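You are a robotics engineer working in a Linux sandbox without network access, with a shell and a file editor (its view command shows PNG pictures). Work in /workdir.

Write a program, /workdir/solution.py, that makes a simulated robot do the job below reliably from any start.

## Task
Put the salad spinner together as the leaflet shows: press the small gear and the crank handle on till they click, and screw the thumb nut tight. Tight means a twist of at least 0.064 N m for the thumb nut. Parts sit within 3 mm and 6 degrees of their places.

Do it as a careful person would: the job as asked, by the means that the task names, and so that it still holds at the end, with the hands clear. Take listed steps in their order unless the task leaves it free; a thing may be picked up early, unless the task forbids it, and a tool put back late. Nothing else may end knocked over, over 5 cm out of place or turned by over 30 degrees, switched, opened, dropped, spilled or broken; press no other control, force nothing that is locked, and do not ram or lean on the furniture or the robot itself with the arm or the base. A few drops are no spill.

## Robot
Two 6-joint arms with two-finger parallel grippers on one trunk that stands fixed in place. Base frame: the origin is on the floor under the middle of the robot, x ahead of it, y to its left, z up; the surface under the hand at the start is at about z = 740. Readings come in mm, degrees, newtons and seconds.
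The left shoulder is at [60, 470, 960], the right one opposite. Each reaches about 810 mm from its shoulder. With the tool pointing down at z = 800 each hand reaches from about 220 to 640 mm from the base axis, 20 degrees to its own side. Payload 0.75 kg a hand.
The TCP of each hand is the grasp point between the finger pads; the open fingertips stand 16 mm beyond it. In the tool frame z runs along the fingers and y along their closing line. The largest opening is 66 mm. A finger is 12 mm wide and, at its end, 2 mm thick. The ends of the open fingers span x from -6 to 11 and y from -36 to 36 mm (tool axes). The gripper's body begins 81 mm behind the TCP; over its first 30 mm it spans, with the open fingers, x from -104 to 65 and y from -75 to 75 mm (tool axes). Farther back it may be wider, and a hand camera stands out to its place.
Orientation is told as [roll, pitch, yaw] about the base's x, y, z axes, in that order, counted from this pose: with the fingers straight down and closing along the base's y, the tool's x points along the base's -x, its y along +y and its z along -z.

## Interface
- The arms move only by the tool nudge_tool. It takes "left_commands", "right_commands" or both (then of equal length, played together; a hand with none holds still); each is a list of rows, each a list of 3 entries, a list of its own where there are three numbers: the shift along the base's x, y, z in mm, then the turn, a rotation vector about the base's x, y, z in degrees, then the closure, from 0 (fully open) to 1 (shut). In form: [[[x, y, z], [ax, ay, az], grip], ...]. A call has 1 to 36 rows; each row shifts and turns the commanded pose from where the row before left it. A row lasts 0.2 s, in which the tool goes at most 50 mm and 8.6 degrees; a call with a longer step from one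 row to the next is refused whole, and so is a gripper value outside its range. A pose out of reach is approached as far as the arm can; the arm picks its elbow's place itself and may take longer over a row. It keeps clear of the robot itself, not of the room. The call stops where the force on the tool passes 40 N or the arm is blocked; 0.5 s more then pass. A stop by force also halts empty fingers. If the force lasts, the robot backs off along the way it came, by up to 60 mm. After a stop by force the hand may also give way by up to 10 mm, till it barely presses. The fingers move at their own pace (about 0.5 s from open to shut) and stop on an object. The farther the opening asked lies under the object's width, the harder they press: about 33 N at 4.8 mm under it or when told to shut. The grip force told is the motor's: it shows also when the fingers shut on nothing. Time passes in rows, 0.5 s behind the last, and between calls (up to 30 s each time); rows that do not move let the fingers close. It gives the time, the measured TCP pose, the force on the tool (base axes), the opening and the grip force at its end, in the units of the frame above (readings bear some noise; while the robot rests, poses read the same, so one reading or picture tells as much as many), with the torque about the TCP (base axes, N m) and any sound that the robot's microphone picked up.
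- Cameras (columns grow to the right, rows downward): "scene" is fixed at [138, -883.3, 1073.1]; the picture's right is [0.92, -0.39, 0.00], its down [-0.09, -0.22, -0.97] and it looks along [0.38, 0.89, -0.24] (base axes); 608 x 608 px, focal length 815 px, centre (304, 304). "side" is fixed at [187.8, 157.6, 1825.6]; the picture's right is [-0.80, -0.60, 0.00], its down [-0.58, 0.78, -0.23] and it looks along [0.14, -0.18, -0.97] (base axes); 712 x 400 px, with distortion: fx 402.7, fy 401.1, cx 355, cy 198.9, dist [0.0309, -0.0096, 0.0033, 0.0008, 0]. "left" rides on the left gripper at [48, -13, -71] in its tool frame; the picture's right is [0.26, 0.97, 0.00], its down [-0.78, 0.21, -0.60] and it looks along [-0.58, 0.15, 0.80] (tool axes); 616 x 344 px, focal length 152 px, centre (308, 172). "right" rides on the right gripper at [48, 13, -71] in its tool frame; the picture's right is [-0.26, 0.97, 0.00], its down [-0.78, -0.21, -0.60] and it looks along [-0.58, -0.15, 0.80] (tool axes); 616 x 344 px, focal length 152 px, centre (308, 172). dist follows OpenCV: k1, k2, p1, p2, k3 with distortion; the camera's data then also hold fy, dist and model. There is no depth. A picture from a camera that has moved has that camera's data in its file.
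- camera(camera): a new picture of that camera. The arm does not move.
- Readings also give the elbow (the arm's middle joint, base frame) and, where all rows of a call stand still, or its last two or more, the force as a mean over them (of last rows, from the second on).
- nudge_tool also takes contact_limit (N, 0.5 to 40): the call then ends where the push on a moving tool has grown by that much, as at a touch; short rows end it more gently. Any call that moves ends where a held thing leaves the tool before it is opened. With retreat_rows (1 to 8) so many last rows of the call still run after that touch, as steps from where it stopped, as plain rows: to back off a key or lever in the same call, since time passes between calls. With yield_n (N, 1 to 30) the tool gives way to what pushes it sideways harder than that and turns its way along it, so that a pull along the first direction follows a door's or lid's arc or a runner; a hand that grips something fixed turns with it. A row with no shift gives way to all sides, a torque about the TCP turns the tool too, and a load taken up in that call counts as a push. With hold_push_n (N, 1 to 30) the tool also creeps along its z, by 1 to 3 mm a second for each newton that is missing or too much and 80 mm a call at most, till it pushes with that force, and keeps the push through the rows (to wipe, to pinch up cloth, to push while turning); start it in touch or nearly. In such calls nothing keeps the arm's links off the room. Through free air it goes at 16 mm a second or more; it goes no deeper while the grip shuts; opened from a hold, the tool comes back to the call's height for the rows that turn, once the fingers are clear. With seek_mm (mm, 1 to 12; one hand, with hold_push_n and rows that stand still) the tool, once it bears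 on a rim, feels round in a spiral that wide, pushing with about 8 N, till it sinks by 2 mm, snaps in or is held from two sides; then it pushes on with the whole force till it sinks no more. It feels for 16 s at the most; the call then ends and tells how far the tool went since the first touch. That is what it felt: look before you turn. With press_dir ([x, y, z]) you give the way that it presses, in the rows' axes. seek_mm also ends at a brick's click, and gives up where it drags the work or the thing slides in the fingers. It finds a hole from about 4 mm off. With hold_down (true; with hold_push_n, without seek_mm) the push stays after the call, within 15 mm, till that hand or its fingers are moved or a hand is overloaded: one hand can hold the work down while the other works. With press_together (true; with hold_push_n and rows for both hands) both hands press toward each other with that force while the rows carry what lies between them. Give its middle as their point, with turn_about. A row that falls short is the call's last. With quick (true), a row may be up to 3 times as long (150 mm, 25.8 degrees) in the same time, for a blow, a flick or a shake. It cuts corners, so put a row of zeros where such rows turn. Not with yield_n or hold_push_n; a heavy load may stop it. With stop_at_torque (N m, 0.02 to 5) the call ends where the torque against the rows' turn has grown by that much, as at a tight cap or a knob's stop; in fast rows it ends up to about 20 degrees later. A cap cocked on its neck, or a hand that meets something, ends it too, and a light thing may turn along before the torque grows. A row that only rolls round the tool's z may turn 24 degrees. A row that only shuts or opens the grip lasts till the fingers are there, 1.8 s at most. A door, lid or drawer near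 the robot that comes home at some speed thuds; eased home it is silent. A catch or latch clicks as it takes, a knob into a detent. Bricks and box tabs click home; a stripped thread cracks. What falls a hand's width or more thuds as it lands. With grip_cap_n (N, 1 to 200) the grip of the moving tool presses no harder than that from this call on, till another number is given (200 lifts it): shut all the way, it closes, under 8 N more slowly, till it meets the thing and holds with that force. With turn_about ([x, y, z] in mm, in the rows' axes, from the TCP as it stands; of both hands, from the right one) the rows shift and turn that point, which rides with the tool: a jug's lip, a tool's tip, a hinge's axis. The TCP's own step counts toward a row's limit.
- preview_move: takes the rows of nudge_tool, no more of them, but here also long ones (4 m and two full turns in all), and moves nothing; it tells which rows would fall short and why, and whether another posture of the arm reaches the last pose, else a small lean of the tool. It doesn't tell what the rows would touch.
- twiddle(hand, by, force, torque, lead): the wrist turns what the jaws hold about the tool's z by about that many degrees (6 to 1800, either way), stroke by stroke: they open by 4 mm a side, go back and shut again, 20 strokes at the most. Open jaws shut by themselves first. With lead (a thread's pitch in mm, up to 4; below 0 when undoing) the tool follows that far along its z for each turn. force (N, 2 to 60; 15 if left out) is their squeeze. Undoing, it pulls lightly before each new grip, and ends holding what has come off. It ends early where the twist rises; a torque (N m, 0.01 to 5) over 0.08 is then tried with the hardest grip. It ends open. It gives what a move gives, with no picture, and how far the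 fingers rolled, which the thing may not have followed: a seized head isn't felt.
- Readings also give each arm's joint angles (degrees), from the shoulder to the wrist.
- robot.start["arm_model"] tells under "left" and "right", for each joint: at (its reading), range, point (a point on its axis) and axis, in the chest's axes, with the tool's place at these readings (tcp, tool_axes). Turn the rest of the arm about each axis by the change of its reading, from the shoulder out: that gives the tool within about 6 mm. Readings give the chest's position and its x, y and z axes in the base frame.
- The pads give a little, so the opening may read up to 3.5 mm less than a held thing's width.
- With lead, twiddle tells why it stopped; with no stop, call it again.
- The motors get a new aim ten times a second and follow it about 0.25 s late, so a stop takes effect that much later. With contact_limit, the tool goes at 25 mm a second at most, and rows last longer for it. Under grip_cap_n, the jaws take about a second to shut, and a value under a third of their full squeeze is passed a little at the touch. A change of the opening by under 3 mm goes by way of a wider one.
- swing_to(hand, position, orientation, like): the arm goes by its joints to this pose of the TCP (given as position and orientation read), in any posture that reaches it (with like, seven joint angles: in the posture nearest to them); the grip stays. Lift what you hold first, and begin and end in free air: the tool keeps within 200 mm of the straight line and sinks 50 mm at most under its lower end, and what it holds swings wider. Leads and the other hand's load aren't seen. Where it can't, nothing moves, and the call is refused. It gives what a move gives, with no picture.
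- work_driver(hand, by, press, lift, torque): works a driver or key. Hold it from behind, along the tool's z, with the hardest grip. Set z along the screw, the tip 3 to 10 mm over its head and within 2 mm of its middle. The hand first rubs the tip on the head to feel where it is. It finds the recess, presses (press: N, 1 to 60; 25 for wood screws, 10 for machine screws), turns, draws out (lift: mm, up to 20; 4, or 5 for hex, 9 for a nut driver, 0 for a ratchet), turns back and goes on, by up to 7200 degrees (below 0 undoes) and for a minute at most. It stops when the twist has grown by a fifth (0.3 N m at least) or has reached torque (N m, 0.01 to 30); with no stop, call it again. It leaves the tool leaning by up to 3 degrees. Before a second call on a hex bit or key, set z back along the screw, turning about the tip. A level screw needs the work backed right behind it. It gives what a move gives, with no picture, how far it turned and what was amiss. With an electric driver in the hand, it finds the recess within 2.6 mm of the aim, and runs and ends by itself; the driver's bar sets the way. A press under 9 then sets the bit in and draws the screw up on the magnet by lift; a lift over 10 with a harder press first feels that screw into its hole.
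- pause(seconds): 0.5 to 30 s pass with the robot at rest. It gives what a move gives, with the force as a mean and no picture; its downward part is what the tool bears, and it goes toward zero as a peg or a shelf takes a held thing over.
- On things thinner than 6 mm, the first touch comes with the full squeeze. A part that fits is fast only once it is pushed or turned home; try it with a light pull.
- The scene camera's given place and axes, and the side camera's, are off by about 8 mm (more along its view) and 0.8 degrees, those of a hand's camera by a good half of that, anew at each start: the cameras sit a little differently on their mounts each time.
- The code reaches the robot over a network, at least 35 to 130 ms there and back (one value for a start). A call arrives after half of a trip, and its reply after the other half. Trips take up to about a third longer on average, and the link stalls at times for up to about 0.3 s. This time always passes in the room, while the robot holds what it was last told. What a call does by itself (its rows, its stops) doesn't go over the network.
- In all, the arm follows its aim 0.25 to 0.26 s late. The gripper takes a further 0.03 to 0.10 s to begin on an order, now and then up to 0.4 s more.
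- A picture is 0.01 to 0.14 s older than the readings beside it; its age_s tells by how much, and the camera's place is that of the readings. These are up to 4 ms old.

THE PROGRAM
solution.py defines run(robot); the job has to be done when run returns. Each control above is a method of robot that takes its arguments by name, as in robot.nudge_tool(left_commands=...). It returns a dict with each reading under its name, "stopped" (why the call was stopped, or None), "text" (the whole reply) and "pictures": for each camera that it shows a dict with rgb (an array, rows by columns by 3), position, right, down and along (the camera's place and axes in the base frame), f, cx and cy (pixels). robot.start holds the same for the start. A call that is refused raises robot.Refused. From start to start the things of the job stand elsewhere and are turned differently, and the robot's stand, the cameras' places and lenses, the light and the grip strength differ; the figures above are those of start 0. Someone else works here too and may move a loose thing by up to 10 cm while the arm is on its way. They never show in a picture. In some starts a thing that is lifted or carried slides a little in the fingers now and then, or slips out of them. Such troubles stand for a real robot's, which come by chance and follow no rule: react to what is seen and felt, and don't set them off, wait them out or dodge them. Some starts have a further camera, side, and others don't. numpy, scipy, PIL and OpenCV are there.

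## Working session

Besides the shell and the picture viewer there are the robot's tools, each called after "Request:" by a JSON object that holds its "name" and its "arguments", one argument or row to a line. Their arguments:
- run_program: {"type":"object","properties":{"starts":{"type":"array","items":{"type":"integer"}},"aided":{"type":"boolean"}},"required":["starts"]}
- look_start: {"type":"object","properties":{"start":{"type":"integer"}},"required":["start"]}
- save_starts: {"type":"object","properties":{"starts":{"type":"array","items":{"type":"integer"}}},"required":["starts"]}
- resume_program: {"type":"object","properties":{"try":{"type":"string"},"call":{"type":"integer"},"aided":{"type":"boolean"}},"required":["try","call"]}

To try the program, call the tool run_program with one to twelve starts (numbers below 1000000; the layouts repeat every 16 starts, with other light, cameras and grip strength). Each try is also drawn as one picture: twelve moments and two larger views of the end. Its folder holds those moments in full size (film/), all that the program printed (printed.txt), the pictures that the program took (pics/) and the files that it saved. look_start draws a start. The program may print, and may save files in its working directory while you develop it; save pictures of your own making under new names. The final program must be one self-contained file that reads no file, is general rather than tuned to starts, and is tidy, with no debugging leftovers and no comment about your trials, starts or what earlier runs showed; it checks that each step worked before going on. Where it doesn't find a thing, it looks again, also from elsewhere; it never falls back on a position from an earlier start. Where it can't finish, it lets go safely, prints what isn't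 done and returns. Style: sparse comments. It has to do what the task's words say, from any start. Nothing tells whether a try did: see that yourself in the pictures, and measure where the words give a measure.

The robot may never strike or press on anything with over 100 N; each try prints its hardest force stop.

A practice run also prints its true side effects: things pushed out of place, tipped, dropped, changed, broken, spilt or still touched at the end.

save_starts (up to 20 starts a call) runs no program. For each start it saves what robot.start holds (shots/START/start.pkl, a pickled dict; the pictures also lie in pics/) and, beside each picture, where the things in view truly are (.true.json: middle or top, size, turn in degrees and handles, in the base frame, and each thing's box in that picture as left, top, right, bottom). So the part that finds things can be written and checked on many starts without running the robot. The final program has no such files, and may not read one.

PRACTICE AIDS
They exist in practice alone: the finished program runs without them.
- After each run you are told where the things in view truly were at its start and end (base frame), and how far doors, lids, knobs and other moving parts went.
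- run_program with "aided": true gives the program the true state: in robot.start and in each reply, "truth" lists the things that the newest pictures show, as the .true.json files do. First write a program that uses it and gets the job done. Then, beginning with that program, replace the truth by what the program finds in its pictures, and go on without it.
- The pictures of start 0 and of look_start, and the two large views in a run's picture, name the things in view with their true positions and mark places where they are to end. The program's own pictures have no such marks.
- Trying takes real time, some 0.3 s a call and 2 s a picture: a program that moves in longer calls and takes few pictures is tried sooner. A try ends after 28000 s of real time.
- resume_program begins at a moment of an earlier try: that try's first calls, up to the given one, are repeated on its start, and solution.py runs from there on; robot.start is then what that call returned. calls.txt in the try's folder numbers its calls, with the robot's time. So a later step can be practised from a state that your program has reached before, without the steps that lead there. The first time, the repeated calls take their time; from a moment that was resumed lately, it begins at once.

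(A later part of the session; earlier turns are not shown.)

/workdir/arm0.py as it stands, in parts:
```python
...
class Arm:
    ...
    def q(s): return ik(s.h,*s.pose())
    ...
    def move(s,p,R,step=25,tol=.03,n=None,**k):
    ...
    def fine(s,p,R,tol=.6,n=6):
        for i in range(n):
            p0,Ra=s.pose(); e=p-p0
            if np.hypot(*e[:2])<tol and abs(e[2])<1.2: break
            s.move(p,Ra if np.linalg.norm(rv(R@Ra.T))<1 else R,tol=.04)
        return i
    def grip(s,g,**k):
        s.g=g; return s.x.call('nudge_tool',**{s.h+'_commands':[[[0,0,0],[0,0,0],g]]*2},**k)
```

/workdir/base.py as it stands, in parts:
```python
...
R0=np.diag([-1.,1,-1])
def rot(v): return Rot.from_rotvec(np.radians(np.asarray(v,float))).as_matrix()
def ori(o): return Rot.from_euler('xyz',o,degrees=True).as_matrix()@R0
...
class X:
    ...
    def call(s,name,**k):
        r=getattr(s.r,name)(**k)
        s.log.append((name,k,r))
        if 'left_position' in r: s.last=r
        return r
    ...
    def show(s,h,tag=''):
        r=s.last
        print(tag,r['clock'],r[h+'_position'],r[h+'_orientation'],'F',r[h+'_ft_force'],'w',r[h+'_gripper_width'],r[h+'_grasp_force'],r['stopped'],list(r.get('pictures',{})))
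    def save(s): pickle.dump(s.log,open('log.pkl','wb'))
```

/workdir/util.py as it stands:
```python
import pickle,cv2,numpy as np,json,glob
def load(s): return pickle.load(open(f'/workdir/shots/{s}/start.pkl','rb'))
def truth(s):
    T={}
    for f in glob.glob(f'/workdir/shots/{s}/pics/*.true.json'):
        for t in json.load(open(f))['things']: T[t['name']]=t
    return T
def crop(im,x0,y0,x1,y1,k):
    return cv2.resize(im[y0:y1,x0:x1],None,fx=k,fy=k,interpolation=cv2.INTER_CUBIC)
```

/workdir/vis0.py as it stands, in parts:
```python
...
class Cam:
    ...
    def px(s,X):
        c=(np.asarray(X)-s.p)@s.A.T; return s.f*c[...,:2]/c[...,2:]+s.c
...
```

View /workdir/v/a.png

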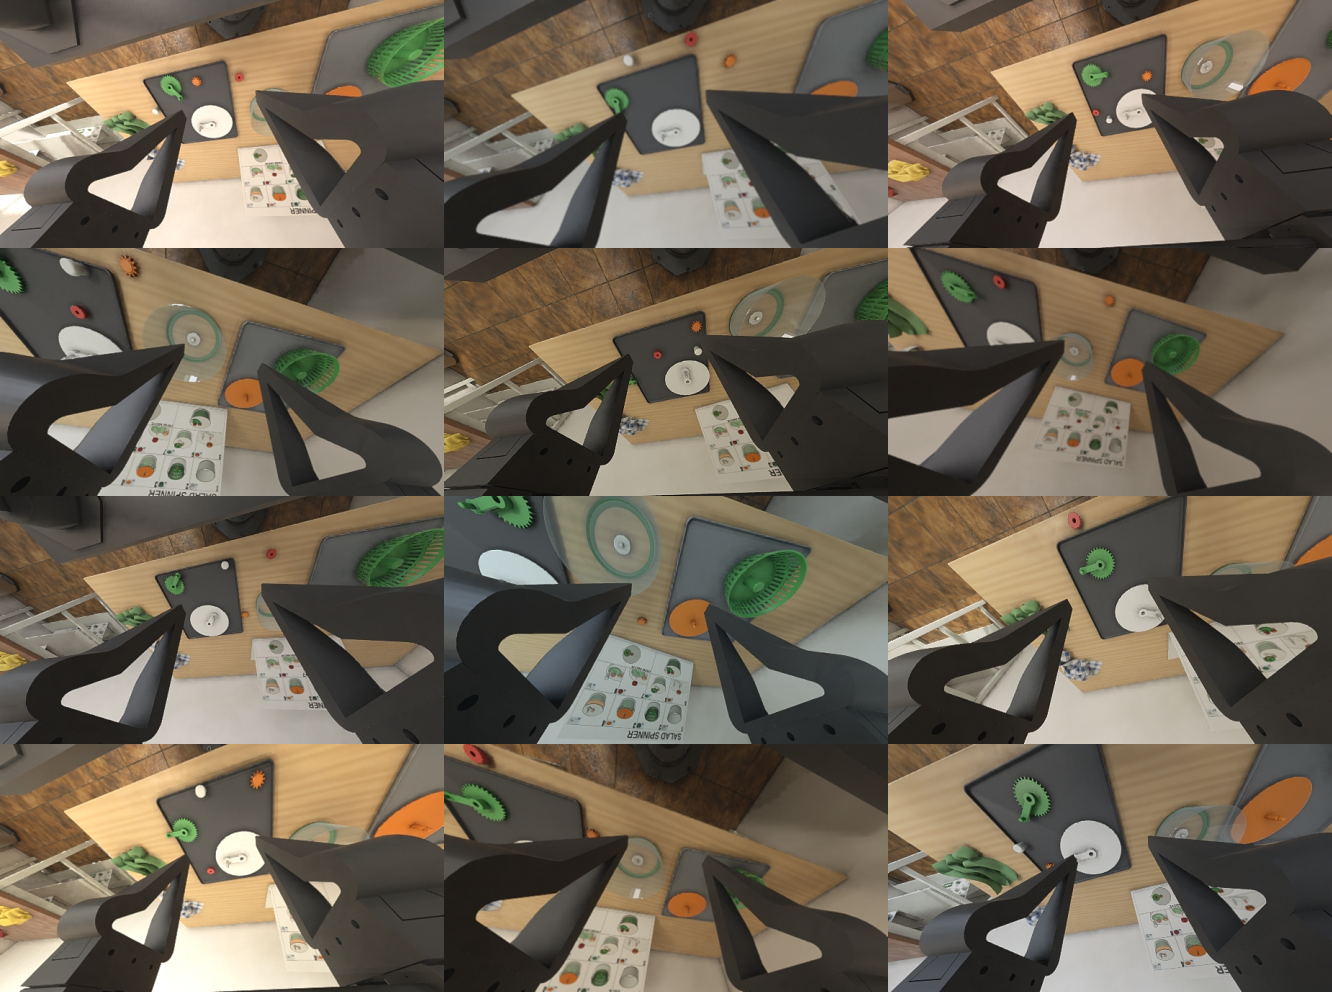

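```bash
cd /workdir; cat >> util.py <<'E'
def grid(im,x0,y0,x1,y1,k,st=20,gam=.6):
    o=crop(im,x0,y0,x1,y1,k); o=(255*(o/255)**gam).astype(np.uint8)
    for x in range(-(-x0//st)*st,x1,st):
        cv2.putText(o,str(x),(int((x-x0+.5)*k)-10,10),0,.35,(255,0,0),1)
        for y in range(-(-y0//st)*st,y1,st): cv2.circle(o,(int((x-x0+.5)*k),int((y-y0+.5)*k)),1,(0,0,255),-1)
    for y in range(-(-y0//st)*st,y1,st): cv2.putText(o,str(y),(0,int((y-y0+.5)*k)+4),0,.35,(255,0,0),1)
    return o
E
python3 - <<'E'
from util import *
L=pickle.load(open('runs/004_start0/log.pkl','rb'))
P=[r['pictures']['right']['rgb'][...,::-1] for i,(n,k,r) in enumerate(L) if n=='camera']
cv2.imwrite('v/a.png',np.vstack([grid(P[j],30,120,616,344,2.3) for j in (-5,-3)]))
E
```

```text
(no output)
```

View /workdir/v/a.png

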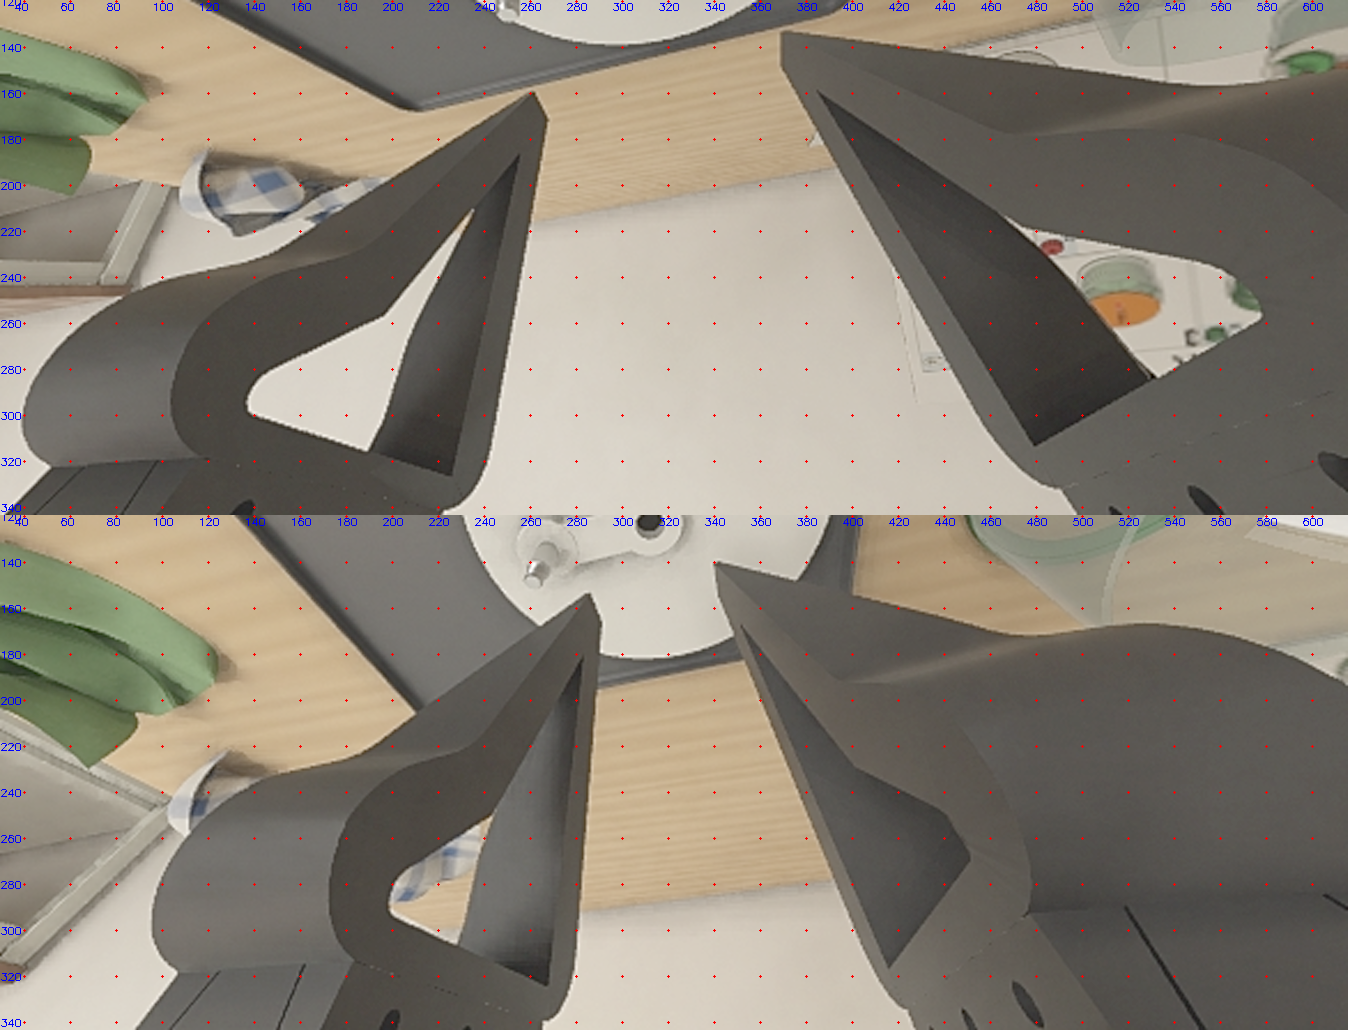

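```bash
cd /workdir; cat > fing.py <<'E'
from vis0 import *
from util import *
np.set_printoptions(precision=2,suppress=True,linewidth=200)
st=load(0); p=st['pictures']['right']; Rt=ori(st['right_orientation'])
A=np.array([p['right'],p['down'],p['along']])@Rt; c=(p['position']-np.array(st['right_position']))@Rt
print(A.round(4).tolist(),c)
def pr(X,c=c,A=A): v=(X-c)@A.T; return 152*v[...,:2]/v[...,2:]+[307.5,171.5]
obs={'near':[(369,133),(261.5,160),(340.5,140),(286,154)],'far':[(369,148),(267.5,171),(343,155),(291,167)],'apex':[(385,159),(255,187),(351.5,167),(283,181)],'bot':[(479,312),(226,326),(416,316),(268,325)]}
for k,o in obs.items():
    f=lambda x:np.concatenate([pr(np.array([x[0],x[3]+s*(w/2+x[1]),x[2]]))-u for (s,w),u in zip([(1,66.1),(-1,66.1),(1,33.1),(-1,33.1)],o)])
    r=least_squares(f,[0,0,0,0]); print(k,r.x,np.abs(r.fun).max())
E
python3 fing.py
```

```text
[[-0.2556, 0.9667, 0.0009], [-0.7757, -0.2045, -0.5971], [-0.5771, -0.1534, 0.8022]] [ 48.25  12.33 -70.69]
near [ 5.68  0.56 12.2   4.05] 0.830207542434664
far [-5.01  0.92 13.32  3.88] 0.8001432189489606
apex [-0.05  1.9  -7.37  4.04] 0.6796884759935153
bot [-19.73   7.31 -60.     4.04] 0.9529957240562226
```

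```bash
cd /workdir; cat > fing.py <<'E'
from vis0 import *
from util import *
np.set_printoptions(precision=2,suppress=True,linewidth=200)
def mount(h):
    s=1 if h=='right' else -1
    a=np.array([-.577,-.1535*s,.802]); r=np.array([-.257*s,.9664,0]); a/=np.linalg.norm(a); r-=a*(a@r); r/=np.linalg.norm(r)
    return np.array([48,13*s,-71.]),np.array([r,np.cross(a,r),a])
def model(m,w):
    L=[]
    for s in (1,-1):
        f=lambda x,y,z:np.array([x,s*(w/2+y),z])
        L+=[(f(m[0],m[1],16),f(m[2],m[3],-18),np.linspace(.08,1,24),s),(f(-6,m[4],16),f(6,m[4],16),np.linspace(.2,.8,6),s),(f(m[5],m[6],-52),f(-6,m[7],16),np.linspace(0,.95,36),s)]
    return np.vstack([a+(b-a)*t[:,None] for a,b,t,s in L]),np.vstack([np.tile((b-a)*s,(len(t),1)) for a,b,t,s in L])
def pr(X,h,c):
    p,A=mount(h); v=(X-p-c[:3])@rot(c[3:])@A.T; return 152*v[...,:2]/v[...,2:]+[307.5,171.5]
def edges(ch,u,nr,sp,sig=.75):
    s=np.arange(-sp-2,sp+2.01,.25); P=u[:,None]+s[None,:,None]*nr[:,None]
    v=map_coordinates(ch,[P[...,1],P[...,0]],order=1,mode='nearest')
    g=gaussian_filter1d(v,sig*4,axis=1,order=1)*4
    k=np.argmax(g[:,8:-8],1)+8; i=np.arange(len(u)); a,b,c=g[i,k-1],g[i,k],g[i,k+1]
    return u+(s[k]+.25*np.clip(.5*(a-c)/(a-2*b+c-1e-9),-1,1))[:,None]*nr,b
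def look(ch,h,m,w,c,sp):
    X,T=model(m,w); u=pr(X,h,c); t=pr(X+T*.01,h,c)-u; nr=np.c_[t[:,1],-t[:,0]]; nr/=np.linalg.norm(nr,axis=1)[:,None]
    e,b=edges(ch,u,nr,sp); return e,nr,b
if __name__=='__main__':
  D=[];H=[]
  for s in range(16):
    d=load(s)
    for h in ('right','left'): D.append((len(H),np.log(d['pictures'][h]['rgb'].astype(float).mean(2)+30),d[h+'_gripper_width'])); H.append(h)
  L=pickle.load(open('runs/004_start0/log.pkl','rb'))
  for i in (157,160,162,164): D.append((0,np.log(L[i][2]['pictures']['right']['rgb'].astype(float).mean(2)+30),L[i-1][2]['right_gripper_width']))
  m=np.array([6,2.5,13,12,.3,-23,5,.3]); C=np.zeros((32,6))
  import itertools
  for it,sp in enumerate((24,12,6,6,4,3,2)):
    O=[look(ch,H[k],m,w,C[k],sp) for k,ch,w in D]
    def res(j,m,c):
        k,ch,w=D[j]; e,nr,b=O[j]; return np.sum((pr(model(m,w)[0],H[k],c)-e)*nr,1)*np.clip(b/.08,0,1)
    sc=max(.3,sp/8)
    if it<2:
      for k in range(32): C[k]=least_squares(lambda c:np.r_[res(k,m,c),c[:3]/20,c[3:]*3],C[k],loss='cauchy',f_scale=sc).x
    else:
      def f(x):
        c=x[8:].reshape(32,6); return np.concatenate([res(j,x[:8],c[D[j][0]]) for j in range(len(D))]+[(c[:,3:]*.7).ravel()])
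      from scipy.sparse import lil_matrix
      n=len(O[0][2]); S=lil_matrix((n*len(D)+96,200)); S[:,:8]=1
      for j in range(len(D)): S[j*n:j*n+n,8+6*D[j][0]:14+6*D[j][0]]=1
      for k in range(32): S[n*len(D)+3*k:n*len(D)+3*k+3,8+6*k:14+6*k]=1
      r=least_squares(f,np.r_[m,C.ravel()],loss='cauchy',f_scale=sc,jac_sparsity=S,x_scale='jac',max_nfev=60); m=r.x[:8]; C=r.x[8:].reshape(32,6)
    print(sp,m,C.mean(0),C.std(0))
  for j in range(0,len(D),2):
    r=res(j,m,C[D[j][0]]); ok=O[j][2]>.05; print(j,C[D[j][0]],np.median(abs(r[ok])).round(2),np.mean(abs(r[ok])<.6).round(2),ok.mean().round(2))
  pickle.dump((m,C),open('fing.pkl','wb'))
E
time python3 fing.py
```

```text
24 [  6.    2.5  13.   12.    0.3 -23.    5.    0.3] [-2.01 -0.43  0.4  -0.31 -0.93 -0.29] [3.64 5.53 8.39 1.4  1.56 2.78]
12 [  6.    2.5  13.   12.    0.3 -23.    5.    0.3] [-1.91 -0.2   0.49 -0.17 -1.   -0.26] [3.97 6.36 8.08 1.44 0.97 3.49]
6 [  5.05   1.18  13.43  13.12   0.51 -23.9    5.1    0.82] [-1.9  -0.23  0.39 -0.14 -1.06 -0.29] [4.02 6.34 7.79 1.39 0.8  3.48]
6 [  4.9    1.24  13.35  13.56   0.55 -24.19   5.25   0.87] [-1.87 -0.23  0.28 -0.13 -1.05 -0.31] [4.11 6.33 7.51 1.36 0.67 3.47]
4 [  4.82   1.46  13.23  13.85   0.61 -24.36   5.34   0.89] [-1.85 -0.24  0.21 -0.12 -1.07 -0.31] [4.16 6.34 7.17 1.35 0.6  3.47]
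3 [  4.75   1.6   13.15  14.04   0.65 -24.48   5.4    0.91] [-1.84 -0.25  0.18 -0.12 -1.08 -0.32] [4.19 6.35 7.02 1.36 0.55 3.46]
2 [  4.7    1.71  13.06  14.2    0.69 -24.56   5.44   0.91] [-1.83 -0.25  0.13 -0.11 -1.1  -0.32] [4.22 6.35 6.87 1.36 0.51 3.46]
0 [ 0.94 -4.51  3.58 -0.06 -0.96  0.11] 0.16 0.97 0.99
2 [-3.45  1.91 -2.24 -0.32 -0.77  0.46] 0.11 0.92 0.96
4 [-7.88  0.06  9.78 -0.14 -0.88  0.43] 0.11 0.92 0.99
6 [ 0.91  0.82 -6.61 -1.42 -0.67  0.37] 0.12 0.94 0.95
8 [-9.48  7.08  9.04 -0.02 -1.39  3.01] 0.14 0.78 0.89
10 [-3.98  2.    7.17 -0.21 -0.83 -0.16] 0.14 0.92 0.98
12 [-3.73 -1.21 -7.25 -0.51 -1.05 -0.24] 0.15 0.9 0.89
14 [-3.1   2.27  0.48 -0.3  -1.46  0.13] 0.1 0.97 0.89
16 [ 3.41 -4.68 -7.84 -0.27 -0.8  -0.1 ] 0.15 0.91 0.95
18 [-6.9  -1.88  4.15 -0.42 -1.23 -0.09] 0.1 0.94 0.98
20 [-4.7   2.79 -2.94  0.59 -1.29  2.87] 0.23 0.76 0.95
22 [ 4.56 -1.87 -8.18 -0.09 -1.15  0.05] 0.1 0.96 0.97
24 [ -9.5  -31.09  21.8   -6.58  -1.92 -19.14] 0.2 0.65 0.71
26 [ 1.35  0.72 -6.13 -0.56 -1.67  0.49] 0.1 0.92 0.9
28 [  1.41   3.05 -10.94  -2.3    1.15  -0.82] 0.29 0.69 0.83
30 [-1.29 -2.09 -0.45 -0.48 -1.33 -0.04] 0.1 0.97 0.98
32 [ 0.94 -4.51  3.58 -0.06 -0.96  0.11] 0.14 1.0 1.0
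34 [ 0.94 -4.51  3.58 -0.06 -0.96  0.11] 0.28 0.86 0.92
real	1m38.985s
user	1m37.609s
sys	0m0.391s
```

```bash
cd /workdir; cat > fing2.py <<'E'
from fing import *
import fing
from scipy.ndimage import gaussian_filter
def model(m,w):
    L=[]
    for s in (1,-1):
        f=lambda x,y,z:np.array([x,s*(w/2+y),z])
        L+=[(f(m[0],m[1],m[9]),f(m[2],m[3],-18),np.linspace(.08,1,24),s),(f(m[8],m[4],m[9]),f(m[0],m[4],m[9]),np.linspace(.2,.8,6),s),(f(m[5],m[6],-52),f(m[8],m[7],m[9]),np.linspace(0,.95,36),s)]
    return np.vstack([a+(b-a)*t[:,None] for a,b,t,s in L]),np.vstack([np.tile((b-a)*s,(len(t),1)) for a,b,t,s in L])
fing.model=model
D=[];H=[]
for s in range(16):
    d=load(s)
    for h in ('right','left'): D.append((len(H),np.log(d['pictures'][h]['rgb'].astype(float).mean(2)+30),d[h+'_gripper_width'])); H.append(h)
L=pickle.load(open('runs/004_start0/log.pkl','rb'))
for i in (157,160,162,164): D.append((0,np.log(L[i][2]['pictures']['right']['rgb'].astype(float).mean(2)+30),L[i-1][2]['right_gripper_width']))
m=np.array([5.5,1.7,13.8,14,.7,-24.5,5.4,.9,-5.5,16]); C=np.zeros((32,6))
G=np.stack(np.meshgrid(np.arange(-14,14.1,1),np.arange(-12,12.1,1),np.arange(-18,18.1,1.5)),-1).reshape(-1,3)
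for k,ch,w in D[:32]:
    X,T=model(m,w); X=X[::2];T=T[::2]; p,A=mount(H[k]); v=(X[None]-p-G[:,None])@A.T; u=152*v[...,:2]/v[...,2:]+[307.5,171.5]
    u0=pr(X,H[k],np.zeros(6)); t=pr(X+T*.01,H[k],np.zeros(6))-u0; nr=np.c_[t[:,1],-t[:,0]]; nr/=np.linalg.norm(nr,axis=1)[:,None]
    gx=gaussian_filter(ch,2,order=(0,1));gy=gaussian_filter(ch,2,order=(1,0)); iu=np.clip(u.round().astype(int),0,[615,343])
    g=gx[iu[...,1],iu[...,0]]*nr[:,0]+gy[iu[...,1],iu[...,0]]*nr[:,1]
    C[k,:3]=G[np.argmax(np.clip(g,-.06,.06).sum(1))]
for it,sp in enumerate((5,3,2,2)):
    O=[look(ch,H[k],m,w,C[k],sp) for k,ch,w in D]
    def res(j,m,c):
        k,ch,w=D[j]; e,nr,b=O[j]; return np.sum((pr(model(m,w)[0],H[k],c)-e)*nr,1)*np.clip(b/.08,0,1)
    def f(x):
        c=x[10:].reshape(32,6); return np.concatenate([res(j,x[:10],c[D[j][0]]) for j in range(len(D))]+[(c[:,3:]*.7).ravel(),(c[:,:3]*.07).ravel()])
    x=np.r_[m,C.ravel()]; n=len(O[0][2])
    for g in range(5):
        r=f(x); J=np.zeros((len(r),len(x)))
        for i in range(10): d=np.zeros(len(x)); d[i]=1e-3; J[:,i]=(f(x+d)-r)*1e3
        own=np.r_[np.repeat([d[0] for d in D],n),np.repeat(np.arange(32),3),np.repeat(np.arange(32),3)]
        for i in range(6): d=np.zeros(len(x)); d[10+i::6]=1e-3; J[np.arange(len(r)),10+6*own+i]=(f(x+d)-r)*1e3
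        w=1/(1+(r/(sp/7))**2); w[n*len(D):]=1
        x=x-np.linalg.solve(J.T@(J*w[:,None])+1e-6*np.eye(len(x)),J.T@(w*r))
    m=x[:10]; C=x[10:].reshape(32,6)
    print(sp,m,C.mean(0),C.std(0))
print([round(np.mean(abs(res(j,m,C[D[j][0]])[O[j][2]>.05])<.6),2) for j in range(len(D))]); print(C[0],C[1],abs(C).max(0))
pickle.dump((m,C),open('fing.pkl','wb'))
E
time python3 fing2.py | sed 's/np.float64//g'
```

```text
5 [  8.51   2.23  15.71  16.17   0.18 -25.1    6.76   0.14  -1.04  15.69] [-0.    0.41 -0.12  0.12  0.01  0.09] [4.34 3.01 5.09 0.28 0.29 0.36]
3 [  8.6    2.09  15.64  16.54   0.15 -25.24   6.81   0.09  -1.    15.87] [0.   0.3  0.18 0.07 0.   0.05] [4.33 2.96 5.05 0.27 0.3  0.44]
2 [  8.66   1.97  15.55  16.58   0.15 -25.18   6.79   0.11  -1.05  15.66] [ 0.    0.3   0.01  0.07 -0.    0.05] [4.33 2.96 5.05 0.27 0.3  0.42]
2 [  8.65   1.98  15.55  16.58   0.14 -25.17   6.79   0.11  -1.04  15.64] [ 0.    0.29  0.    0.07 -0.    0.05] [4.33 2.96 5.05 0.27 0.29 0.42]
[(0.98), (0.98), (0.91), (0.95), (0.95), (0.98), (0.95), (0.95), (0.92), (0.98), (0.95), (0.97), (0.92), (0.97), (0.96), (1.0), (0.93), (0.97), (0.93), (0.98), (0.89), (0.98), (0.98), (0.98), (0.94), (0.99), (0.92), (1.0), (0.88), (0.96), (0.99), (0.99), (1.0), (0.99), (0.98), (0.97)]
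[ 3.18 -4.17  4.18  0.24 -0.09  0.15] [ 0.89 -1.39 -3.83  0.01 -0.37  0.39] [8.58 6.43 9.8  0.63 0.71 1.65]
real	0m12.949s
user	0m14.702s
sys	0m0.647s
```

```bash
cd /workdir
cat > e7.py <<'E'
def lean(h,p,yaw=0,lim=560):
    d=np.r_[p[:2]-np.array([60,470 if h=='left' else -470]),0]; r=np.linalg.norm(d); d/=r
    t=np.degrees(np.arcsin(np.clip((r-lim)/200,0,.7)))
    return rot(np.cross(d,[0,0,1])*t)@rot([0,0,yaw])@R0
def run(robot):
    x=X(robot); a=Arm(x,'right'); l=Arm(x,'left')
    T={t['name'].split()[1]:np.array(t['centre']) for t in robot.start['truth']}
    l.move([300,350,1020],R0); a.move([300,-350,1020],R0)
    for arm,names in ((a,['lid']),(l,['disc','basket'])):
        h=arm.h
        for n in names:
            c=T[n]
            for d,yaw in (([-60,0,900],0),([0,0,850],0),([-30,0,860],50),([-30,0,860],-50),([-130,0,880],0))[:5 if n!='basket' else 2]:
                p=np.r_[c[:2],0]+d; arm.move(p,lean(h,p,yaw)); x.call('camera',camera=h)
        for p in (np.array([380,0,930.]),np.r_[T['bowl'][:2],900],np.r_[T['bowl'][:2]-[30,0],870]):
            arm.move(p,lean(h,p)); x.call('camera',camera=h)
        arm.move(p+[0,0,70],lean(h,p)); arm.move([300,350*(1 if h=='left' else -1),1020],R0)
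    x.save()
    if T['gear'][0]<305:
        R=rot([0,0,0])@R0; p=np.r_[T['gear'][:2],763]; P=np.array([290,-460,1010.]); ax=np.array([-.85,.52,0])
        a.move(p+[0,0,110],R); a.move(p+[0,0,40],R); x.call('camera',camera='right'); a.move(p,R,step=10); a.fine(p,R); x.call('camera',camera='right')
        a.grip(1); x.show('right'); a.move(p+[0,0,130],R); x.call('camera',camera='right'); a.move(P,R)
        a.move(P,rot(ax*14)@R); x.call('camera',camera='scene'); a.move(P,rot(ax*65)@R); x.call('camera',camera='scene')
        a.move(P,R); a.move(p+[0,0,130],R); a.move(p+[0,0,10],R); a.fine(p+[0,0,1],R); a.grip(0); a.move(p+[0,0,120],R); a.move([300,-350,1020],R0)
    c=T['bowl']; arm=a if c[1]<0 else l; h=arm.h
    u=np.r_[np.array([60,470 if h=='left' else -470])-c[:2],0]; u/=np.linalg.norm(u)
    yv=u if h=='left' else -u
    R=rot(np.cross([0,0,1],u)*11)@rot([0,0,np.degrees(np.arctan2(-yv[0],yv[1]))])@R0
    p=np.r_[c[:2],820]+u*85.5
    arm.move(p+[0,0,120],R); arm.move(p-R[:,2]*45,R,grip=.4); x.call('camera',camera=h); arm.move(p,R,step=10); arm.fine(p,R,tol=1.5); x.call('camera',camera=h)
    arm.grip(1); x.show(h,'grip'); arm.move(p+[0,0,15],R,step=5); x.show(h,'lift'); x.call('camera',camera=h); x.call('camera',camera='scene')
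    p=p+[-90,0,0]; arm.move(p+[0,0,15],R,step=10); x.show(h); x.call('camera',camera='scene'); arm.move(p,R,step=4); x.show(h); arm.grip(.4); x.show(h); arm.move(p-R[:,2]*60,R); x.call('camera',camera=h)
    x.save()
E
cat base.py kin_.py arm0.py e7.py > solution.py
```

```text
(no output)
```

Request:
{"name": "run_program", "arguments": {
  "starts": [2,12,13,15],
  "aided": true
}}

```text
start 2: the program ran to its end; ended at 77 s after 58 calls; force stops 0; side effects: none; picture: runs/009_start2/film.png
truly, at the start (base frame, mm): spinner bowl middle [555.0, 84.0, 783.0], turned -99.0 degrees; spinner basket middle [423.0, 420.0, 776.0], turned -88.0 degrees; drive disc middle [580.0, 321.0, 766.0], turned -88.0 degrees; spinner lid middle [552.0, -160.0, 771.0], turned -90.0 degrees; crank wheel middle [388.0, -316.0, 762.0], turned -17.0 degrees; small gear middle [365.0, 28.0, 747.0], turned -134.0 degrees; thumb nut middle [291.0, -65.0, 747.0], turned 2.0 degrees; crank handle middle [290.0, -222.0, 755.0], turned -103.0 degrees; black parts tray middle [490.0, -205.0, 746.0], turned -90.0 degrees; grey parts tray middle [500.0, 373.0, 746.0], turned -88.0 degrees
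truly, at the end (base frame, mm): spinner bowl middle [463.0, 78.0, 783.0], turned -102.0 degrees; spinner basket middle [414.0, 347.0, 776.0], turned -87.0 degrees; drive disc middle [580.0, 321.0, 766.0], turned -88.0 degrees; spinner lid middle [552.0, -160.0, 771.0], turned -90.0 degrees; crank wheel middle [388.0, -316.0, 762.0], turned -17.0 degrees; small gear middle [365.0, 28.0, 747.0], turned -134.0 degrees; thumb nut middle [291.0, -65.0, 747.0], turned 2.0 degrees; crank handle middle [290.0, -222.0, 755.0], turned -103.0 degrees; grey parts tray middle [500.0, 373.0, 746.0], turned -88.0 degrees; black parts tray middle [490.0, -205.0, 746.0], turned -90.0 degrees; green napkin middle [497.0, -536.0, 758.0]; spinner leaflet middle [834.0, 131.0, 873.0], turned -92.0 degrees
grip 68.3 [488.5, 137.6, 819.4] [-11.0, -0.2, 52.2] F [-5.7, 6.3, 0.6] w 2.5 32.8 None []
lift 69.7 [486.5, 136.9, 827.2] [-10.2, 0.1, 52.0] F [2.9, -2.3, -8.2] w 2.5 32.6 None []
 72.4 [398.2, 137.9, 840.2] [-11.2, -0.3, 51.6] F [6.1, -5.1, -5.0] w 2.5 33.3 None []
 74.3 [397.7, 137.0, 824.6] [-11.5, 0.1, 52.3] F [0.3, -1.0, 1.5] w 2.5 33.2 None []
 75.5 [397.4, 136.8, 824.3] [-11.5, 0.3, 52.4] F [-2.4, 2.0, 1.2] w 39.6 0.0 None []

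start 12: the program ran to its end; ended at 77 s after 58 calls; force stops 0; side effects: none; picture: runs/009_start12/film.png
truly, at the start (base frame, mm): spinner bowl middle [576.0, -24.0, 783.0], turned 75.0 degrees; spinner basket middle [411.0, 311.0, 776.0], turned -84.0 degrees; drive disc middle [575.0, 223.0, 766.0], turned -84.0 degrees; spinner lid middle [572.0, -279.0, 772.0], turned 64.0 degrees; crank wheel middle [395.0, -375.0, 762.0], turned -90.0 degrees; small gear middle [349.0, 4.0, 747.0], turned -31.0 degrees; thumb nut middle [298.0, -390.0, 747.0], turned 70.0 degrees; crank handle middle [297.0, -229.0, 755.0], turned -166.0 degrees; black parts tray middle [490.0, -305.0, 746.0], turned -90.0 degrees; grey parts tray middle [491.0, 269.0, 746.0], turned -84.0 degrees; green napkin middle [497.0, -636.0, 758.0]
truly, at the end (base frame, mm): spinner bowl middle [486.0, -27.0, 783.0], turned 75.0 degrees; spinner basket middle [411.0, 311.0, 776.0], turned -84.0 degrees; drive disc middle [560.0, 250.0, 766.0], turned -83.0 degrees; spinner lid middle [572.0, -279.0, 772.0], turned 64.0 degrees; crank wheel middle [395.0, -375.0, 762.0], turned -90.0 degrees; small gear middle [349.0, 4.0, 747.0], turned -31.0 degrees; thumb nut middle [298.0, -390.0, 747.0], turned 70.0 degrees; crank handle middle [297.0, -229.0, 755.0], turned -166.0 degrees; black parts tray middle [490.0, -305.0, 746.0], turned -90.0 degrees; grey parts tray middle [491.0, 269.0, 746.0], turned -84.0 degrees; spinner leaflet middle [809.0, 23.0, 873.0], turned -90.0 degrees
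grip 69.0 [511.9, -79.6, 820.3] [11.3, -0.1, -49.2] F [-7.5, -6.9, 0.0] w 2.4 33.1 None []
lift 70.2 [509.1, -80.3, 824.1] [10.2, 0.2, -49.3] F [0.2, 0.2, -5.5] w 2.4 32.9 None []
 72.9 [423.1, -78.4, 838.9] [11.1, -0.3, -48.9] F [8.0, 9.2, -4.7] w 2.4 33.3 None []
 74.6 [421.9, -81.0, 827.1] [11.5, -0.1, -49.3] F [0.9, 1.3, 1.2] w 2.4 33.1 None []
 75.8 [422.1, -80.9, 826.9] [11.6, -0.1, -49.3] F [1.5, 1.6, 1.7] w 39.2 0.1 None []

start 13: the program ran to its end; ended at 112 s after 82 calls; force stops 0; side effects: none; picture: runs/009_start13/film.png
truly, at the start (base frame, mm): spinner bowl middle [514.0, 110.0, 783.0], turned 91.0 degrees; spinner basket middle [355.0, 461.0, 776.0], turned -89.0 degrees; drive disc middle [510.0, 360.0, 766.0], turned -89.0 degrees; spinner lid middle [502.0, -110.0, 771.0], turned -90.0 degrees; crank wheel middle [367.0, -273.0, 762.0], turned -96.0 degrees; small gear middle [300.0, -42.0, 751.0], turned -7.0 degrees; thumb nut middle [538.0, -237.0, 751.0], turned 136.0 degrees; crank handle middle [286.0, -175.0, 759.0], turned -105.0 degrees; black parts tray middle [440.0, -155.0, 746.0], turned -90.0 degrees; grey parts tray middle [431.0, 413.0, 746.0], turned -89.0 degrees
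truly, at the end (base frame, mm): spinner bowl middle [422.0, 108.0, 783.0], turned 88.0 degrees; spinner basket middle [355.0, 461.0, 776.0], turned -89.0 degrees; drive disc middle [510.0, 360.0, 766.0], turned -89.0 degrees; spinner lid middle [502.0, -110.0, 771.0], turned -90.0 degrees; crank wheel middle [367.0, -272.0, 762.0], turned -96.0 degrees; small gear middle [303.0, -33.0, 751.0], turned -6.0 degrees; thumb nut middle [538.0, -237.0, 751.0], turned 136.0 degrees; crank handle middle [286.0, -175.0, 759.0], turned -105.0 degrees; grey parts tray middle [431.0, 413.0, 746.0], turned -89.0 degrees; green napkin middle [447.0, -486.0, 758.0]; black parts tray middle [440.0, -154.0, 746.0], turned -90.0 degrees; spinner leaflet middle [800.0, 183.0, 873.0], turned -96.0 degrees
 70.4 [297.8, -40.7, 762.9] [0.1, 0.2, 0.2] F [-3.0, -4.4, 7.5] w 30.9 33.2 None []
grip 103.7 [445.9, 162.0, 819.1] [-11.1, 0.2, 52.1] F [-4.2, 3.8, 1.0] w 2.6 33.5 None []
lift 105.1 [446.6, 165.3, 828.7] [-10.0, -0.2, 51.0] F [0.6, -1.1, -7.5] w 2.6 33.5 None []
 107.7 [357.6, 161.4, 841.0] [-11.2, -0.2, 51.5] F [4.8, -5.5, -5.1] w 2.6 33.1 None []
 109.7 [356.8, 165.5, 821.6] [-11.5, 0.1, 51.8] F [0.0, -1.0, 1.3] w 2.6 32.8 None []
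 110.9 [357.1, 164.7, 821.1] [-11.7, 0.1, 51.8] F [0.0, -1.6, 1.7] w 39.9 0.1 None []

start 15: the program ran to its end; ended at 73 s after 57 calls; force stops 0; side effects: none; picture: runs/009_start15/film.png
truly, at the start (base frame, mm): spinner bowl middle [512.0, 53.0, 783.0], turned 179.0 degrees; spinner basket middle [375.0, 384.0, 776.0], turned -96.0 degrees; drive disc middle [516.0, 264.0, 766.0], turned -96.0 degrees; spinner lid middle [491.0, -214.0, 771.0], turned -87.0 degrees; crank wheel middle [332.0, -299.0, 762.0], turned -51.0 degrees; small gear middle [510.0, -364.0, 751.0], turned 118.0 degrees; thumb nut middle [269.0, 54.0, 747.0], turned -4.0 degrees; crank handle middle [417.0, -396.0, 759.0], turned 115.0 degrees; black parts tray middle [432.0, -262.0, 746.0], turned -87.0 degrees; grey parts tray middle [444.0, 326.0, 746.0], turned -96.0 degrees
truly, at the end (base frame, mm): spinner bowl middle [420.0, 42.0, 783.0], turned 172.0 degrees; spinner basket middle [375.0, 384.0, 776.0], turned -96.0 degrees; drive disc middle [516.0, 264.0, 766.0], turned -96.0 degrees; spinner lid middle [491.0, -214.0, 771.0], turned -87.0 degrees; crank wheel middle [332.0, -299.0, 762.0], turned -51.0 degrees; small gear middle [510.0, -364.0, 751.0], turned 118.0 degrees; thumb nut middle [269.0, 54.0, 747.0], turned -4.0 degrees; crank handle middle [417.0, -396.0, 759.0], turned 115.0 degrees; grey parts tray middle [444.0, 326.0, 746.0], turned -96.0 degrees; black parts tray middle [432.0, -262.0, 746.0], turned -87.0 degrees; green napkin middle [447.0, -586.0, 758.0]
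grip 64.3 [449.4, 113.0, 817.3] [-10.9, -0.1, 47.8] F [-3.3, 2.2, 2.0] w 2.3 33.2 None []
lift 65.8 [444.4, 112.7, 825.9] [-9.8, 0.2, 47.2] F [0.4, -0.6, -7.0] w 2.3 33.2 None []
 68.4 [361.2, 109.0, 841.6] [-11.6, -0.5, 47.3] F [5.2, -7.7, -5.4] w 2.3 32.7 None []
 70.2 [360.1, 113.1, 822.7] [-11.4, 0.1, 47.2] F [1.5, -1.7, 1.2] w 2.3 32.9 None []
 71.4 [360.7, 112.3, 822.7] [-11.6, 0.1, 47.2] F [1.5, -0.2, 1.6] w 39.2 0.1 None []
```

```bash
cd /workdir
python3 - <<'E'
from util import *
from vis0 import *
L=pickle.load(open('runs/009_start13/log.pkl','rb'))
C=[(i,k['camera'],r['pictures'][k['camera']]) for i,(n,k,r) in enumerate(L) if n=='camera']
print([(i,c) for i,c,p in C][17:])
def sc(j,mm=35):
    i,c,p=C[j]; cam=Cam(p); q=[a for a in L[:i] if a[0]=='nudge_tool'][-1][2]
    P=np.array(q['right_position'])+ori(q['right_orientation'])[:,2]*12; u=cam.px(P); r=mm*cam.f/np.linalg.norm(P-cam.p); k=220/r
    return cv2.warpAffine(p['rgb'][...,::-1],np.array([[k,0,220-k*u[0]],[0,k,170-k*u[1]]]),(440,340),flags=cv2.INTER_CUBIC)
def hc(j): return crop(C[j][2]['rgb'][...,::-1],208,80,408,240,2.2)[:340]
def full(j,L=None): return crop(C[j][2]['rgb'][...,::-1],0,0,616,344,660/616)
im=np.vstack([np.hstack([sc(21),sc(22),hc(20)]),np.hstack([full(6),full(16)]),np.hstack([full(23),full(25)])])
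cv2.imwrite('v/a.png',(255*(im/255)**.85).astype(np.uint8))
E
```

```text
[(39, 'left'), (44, 'right'), (50, 'right'), (53, 'right'), (56, 'scene'), (58, 'scene'), (68, 'left'), (71, 'left'), (74, 'left'), (75, 'scene'), (77, 'scene'), (81, 'left')]
```

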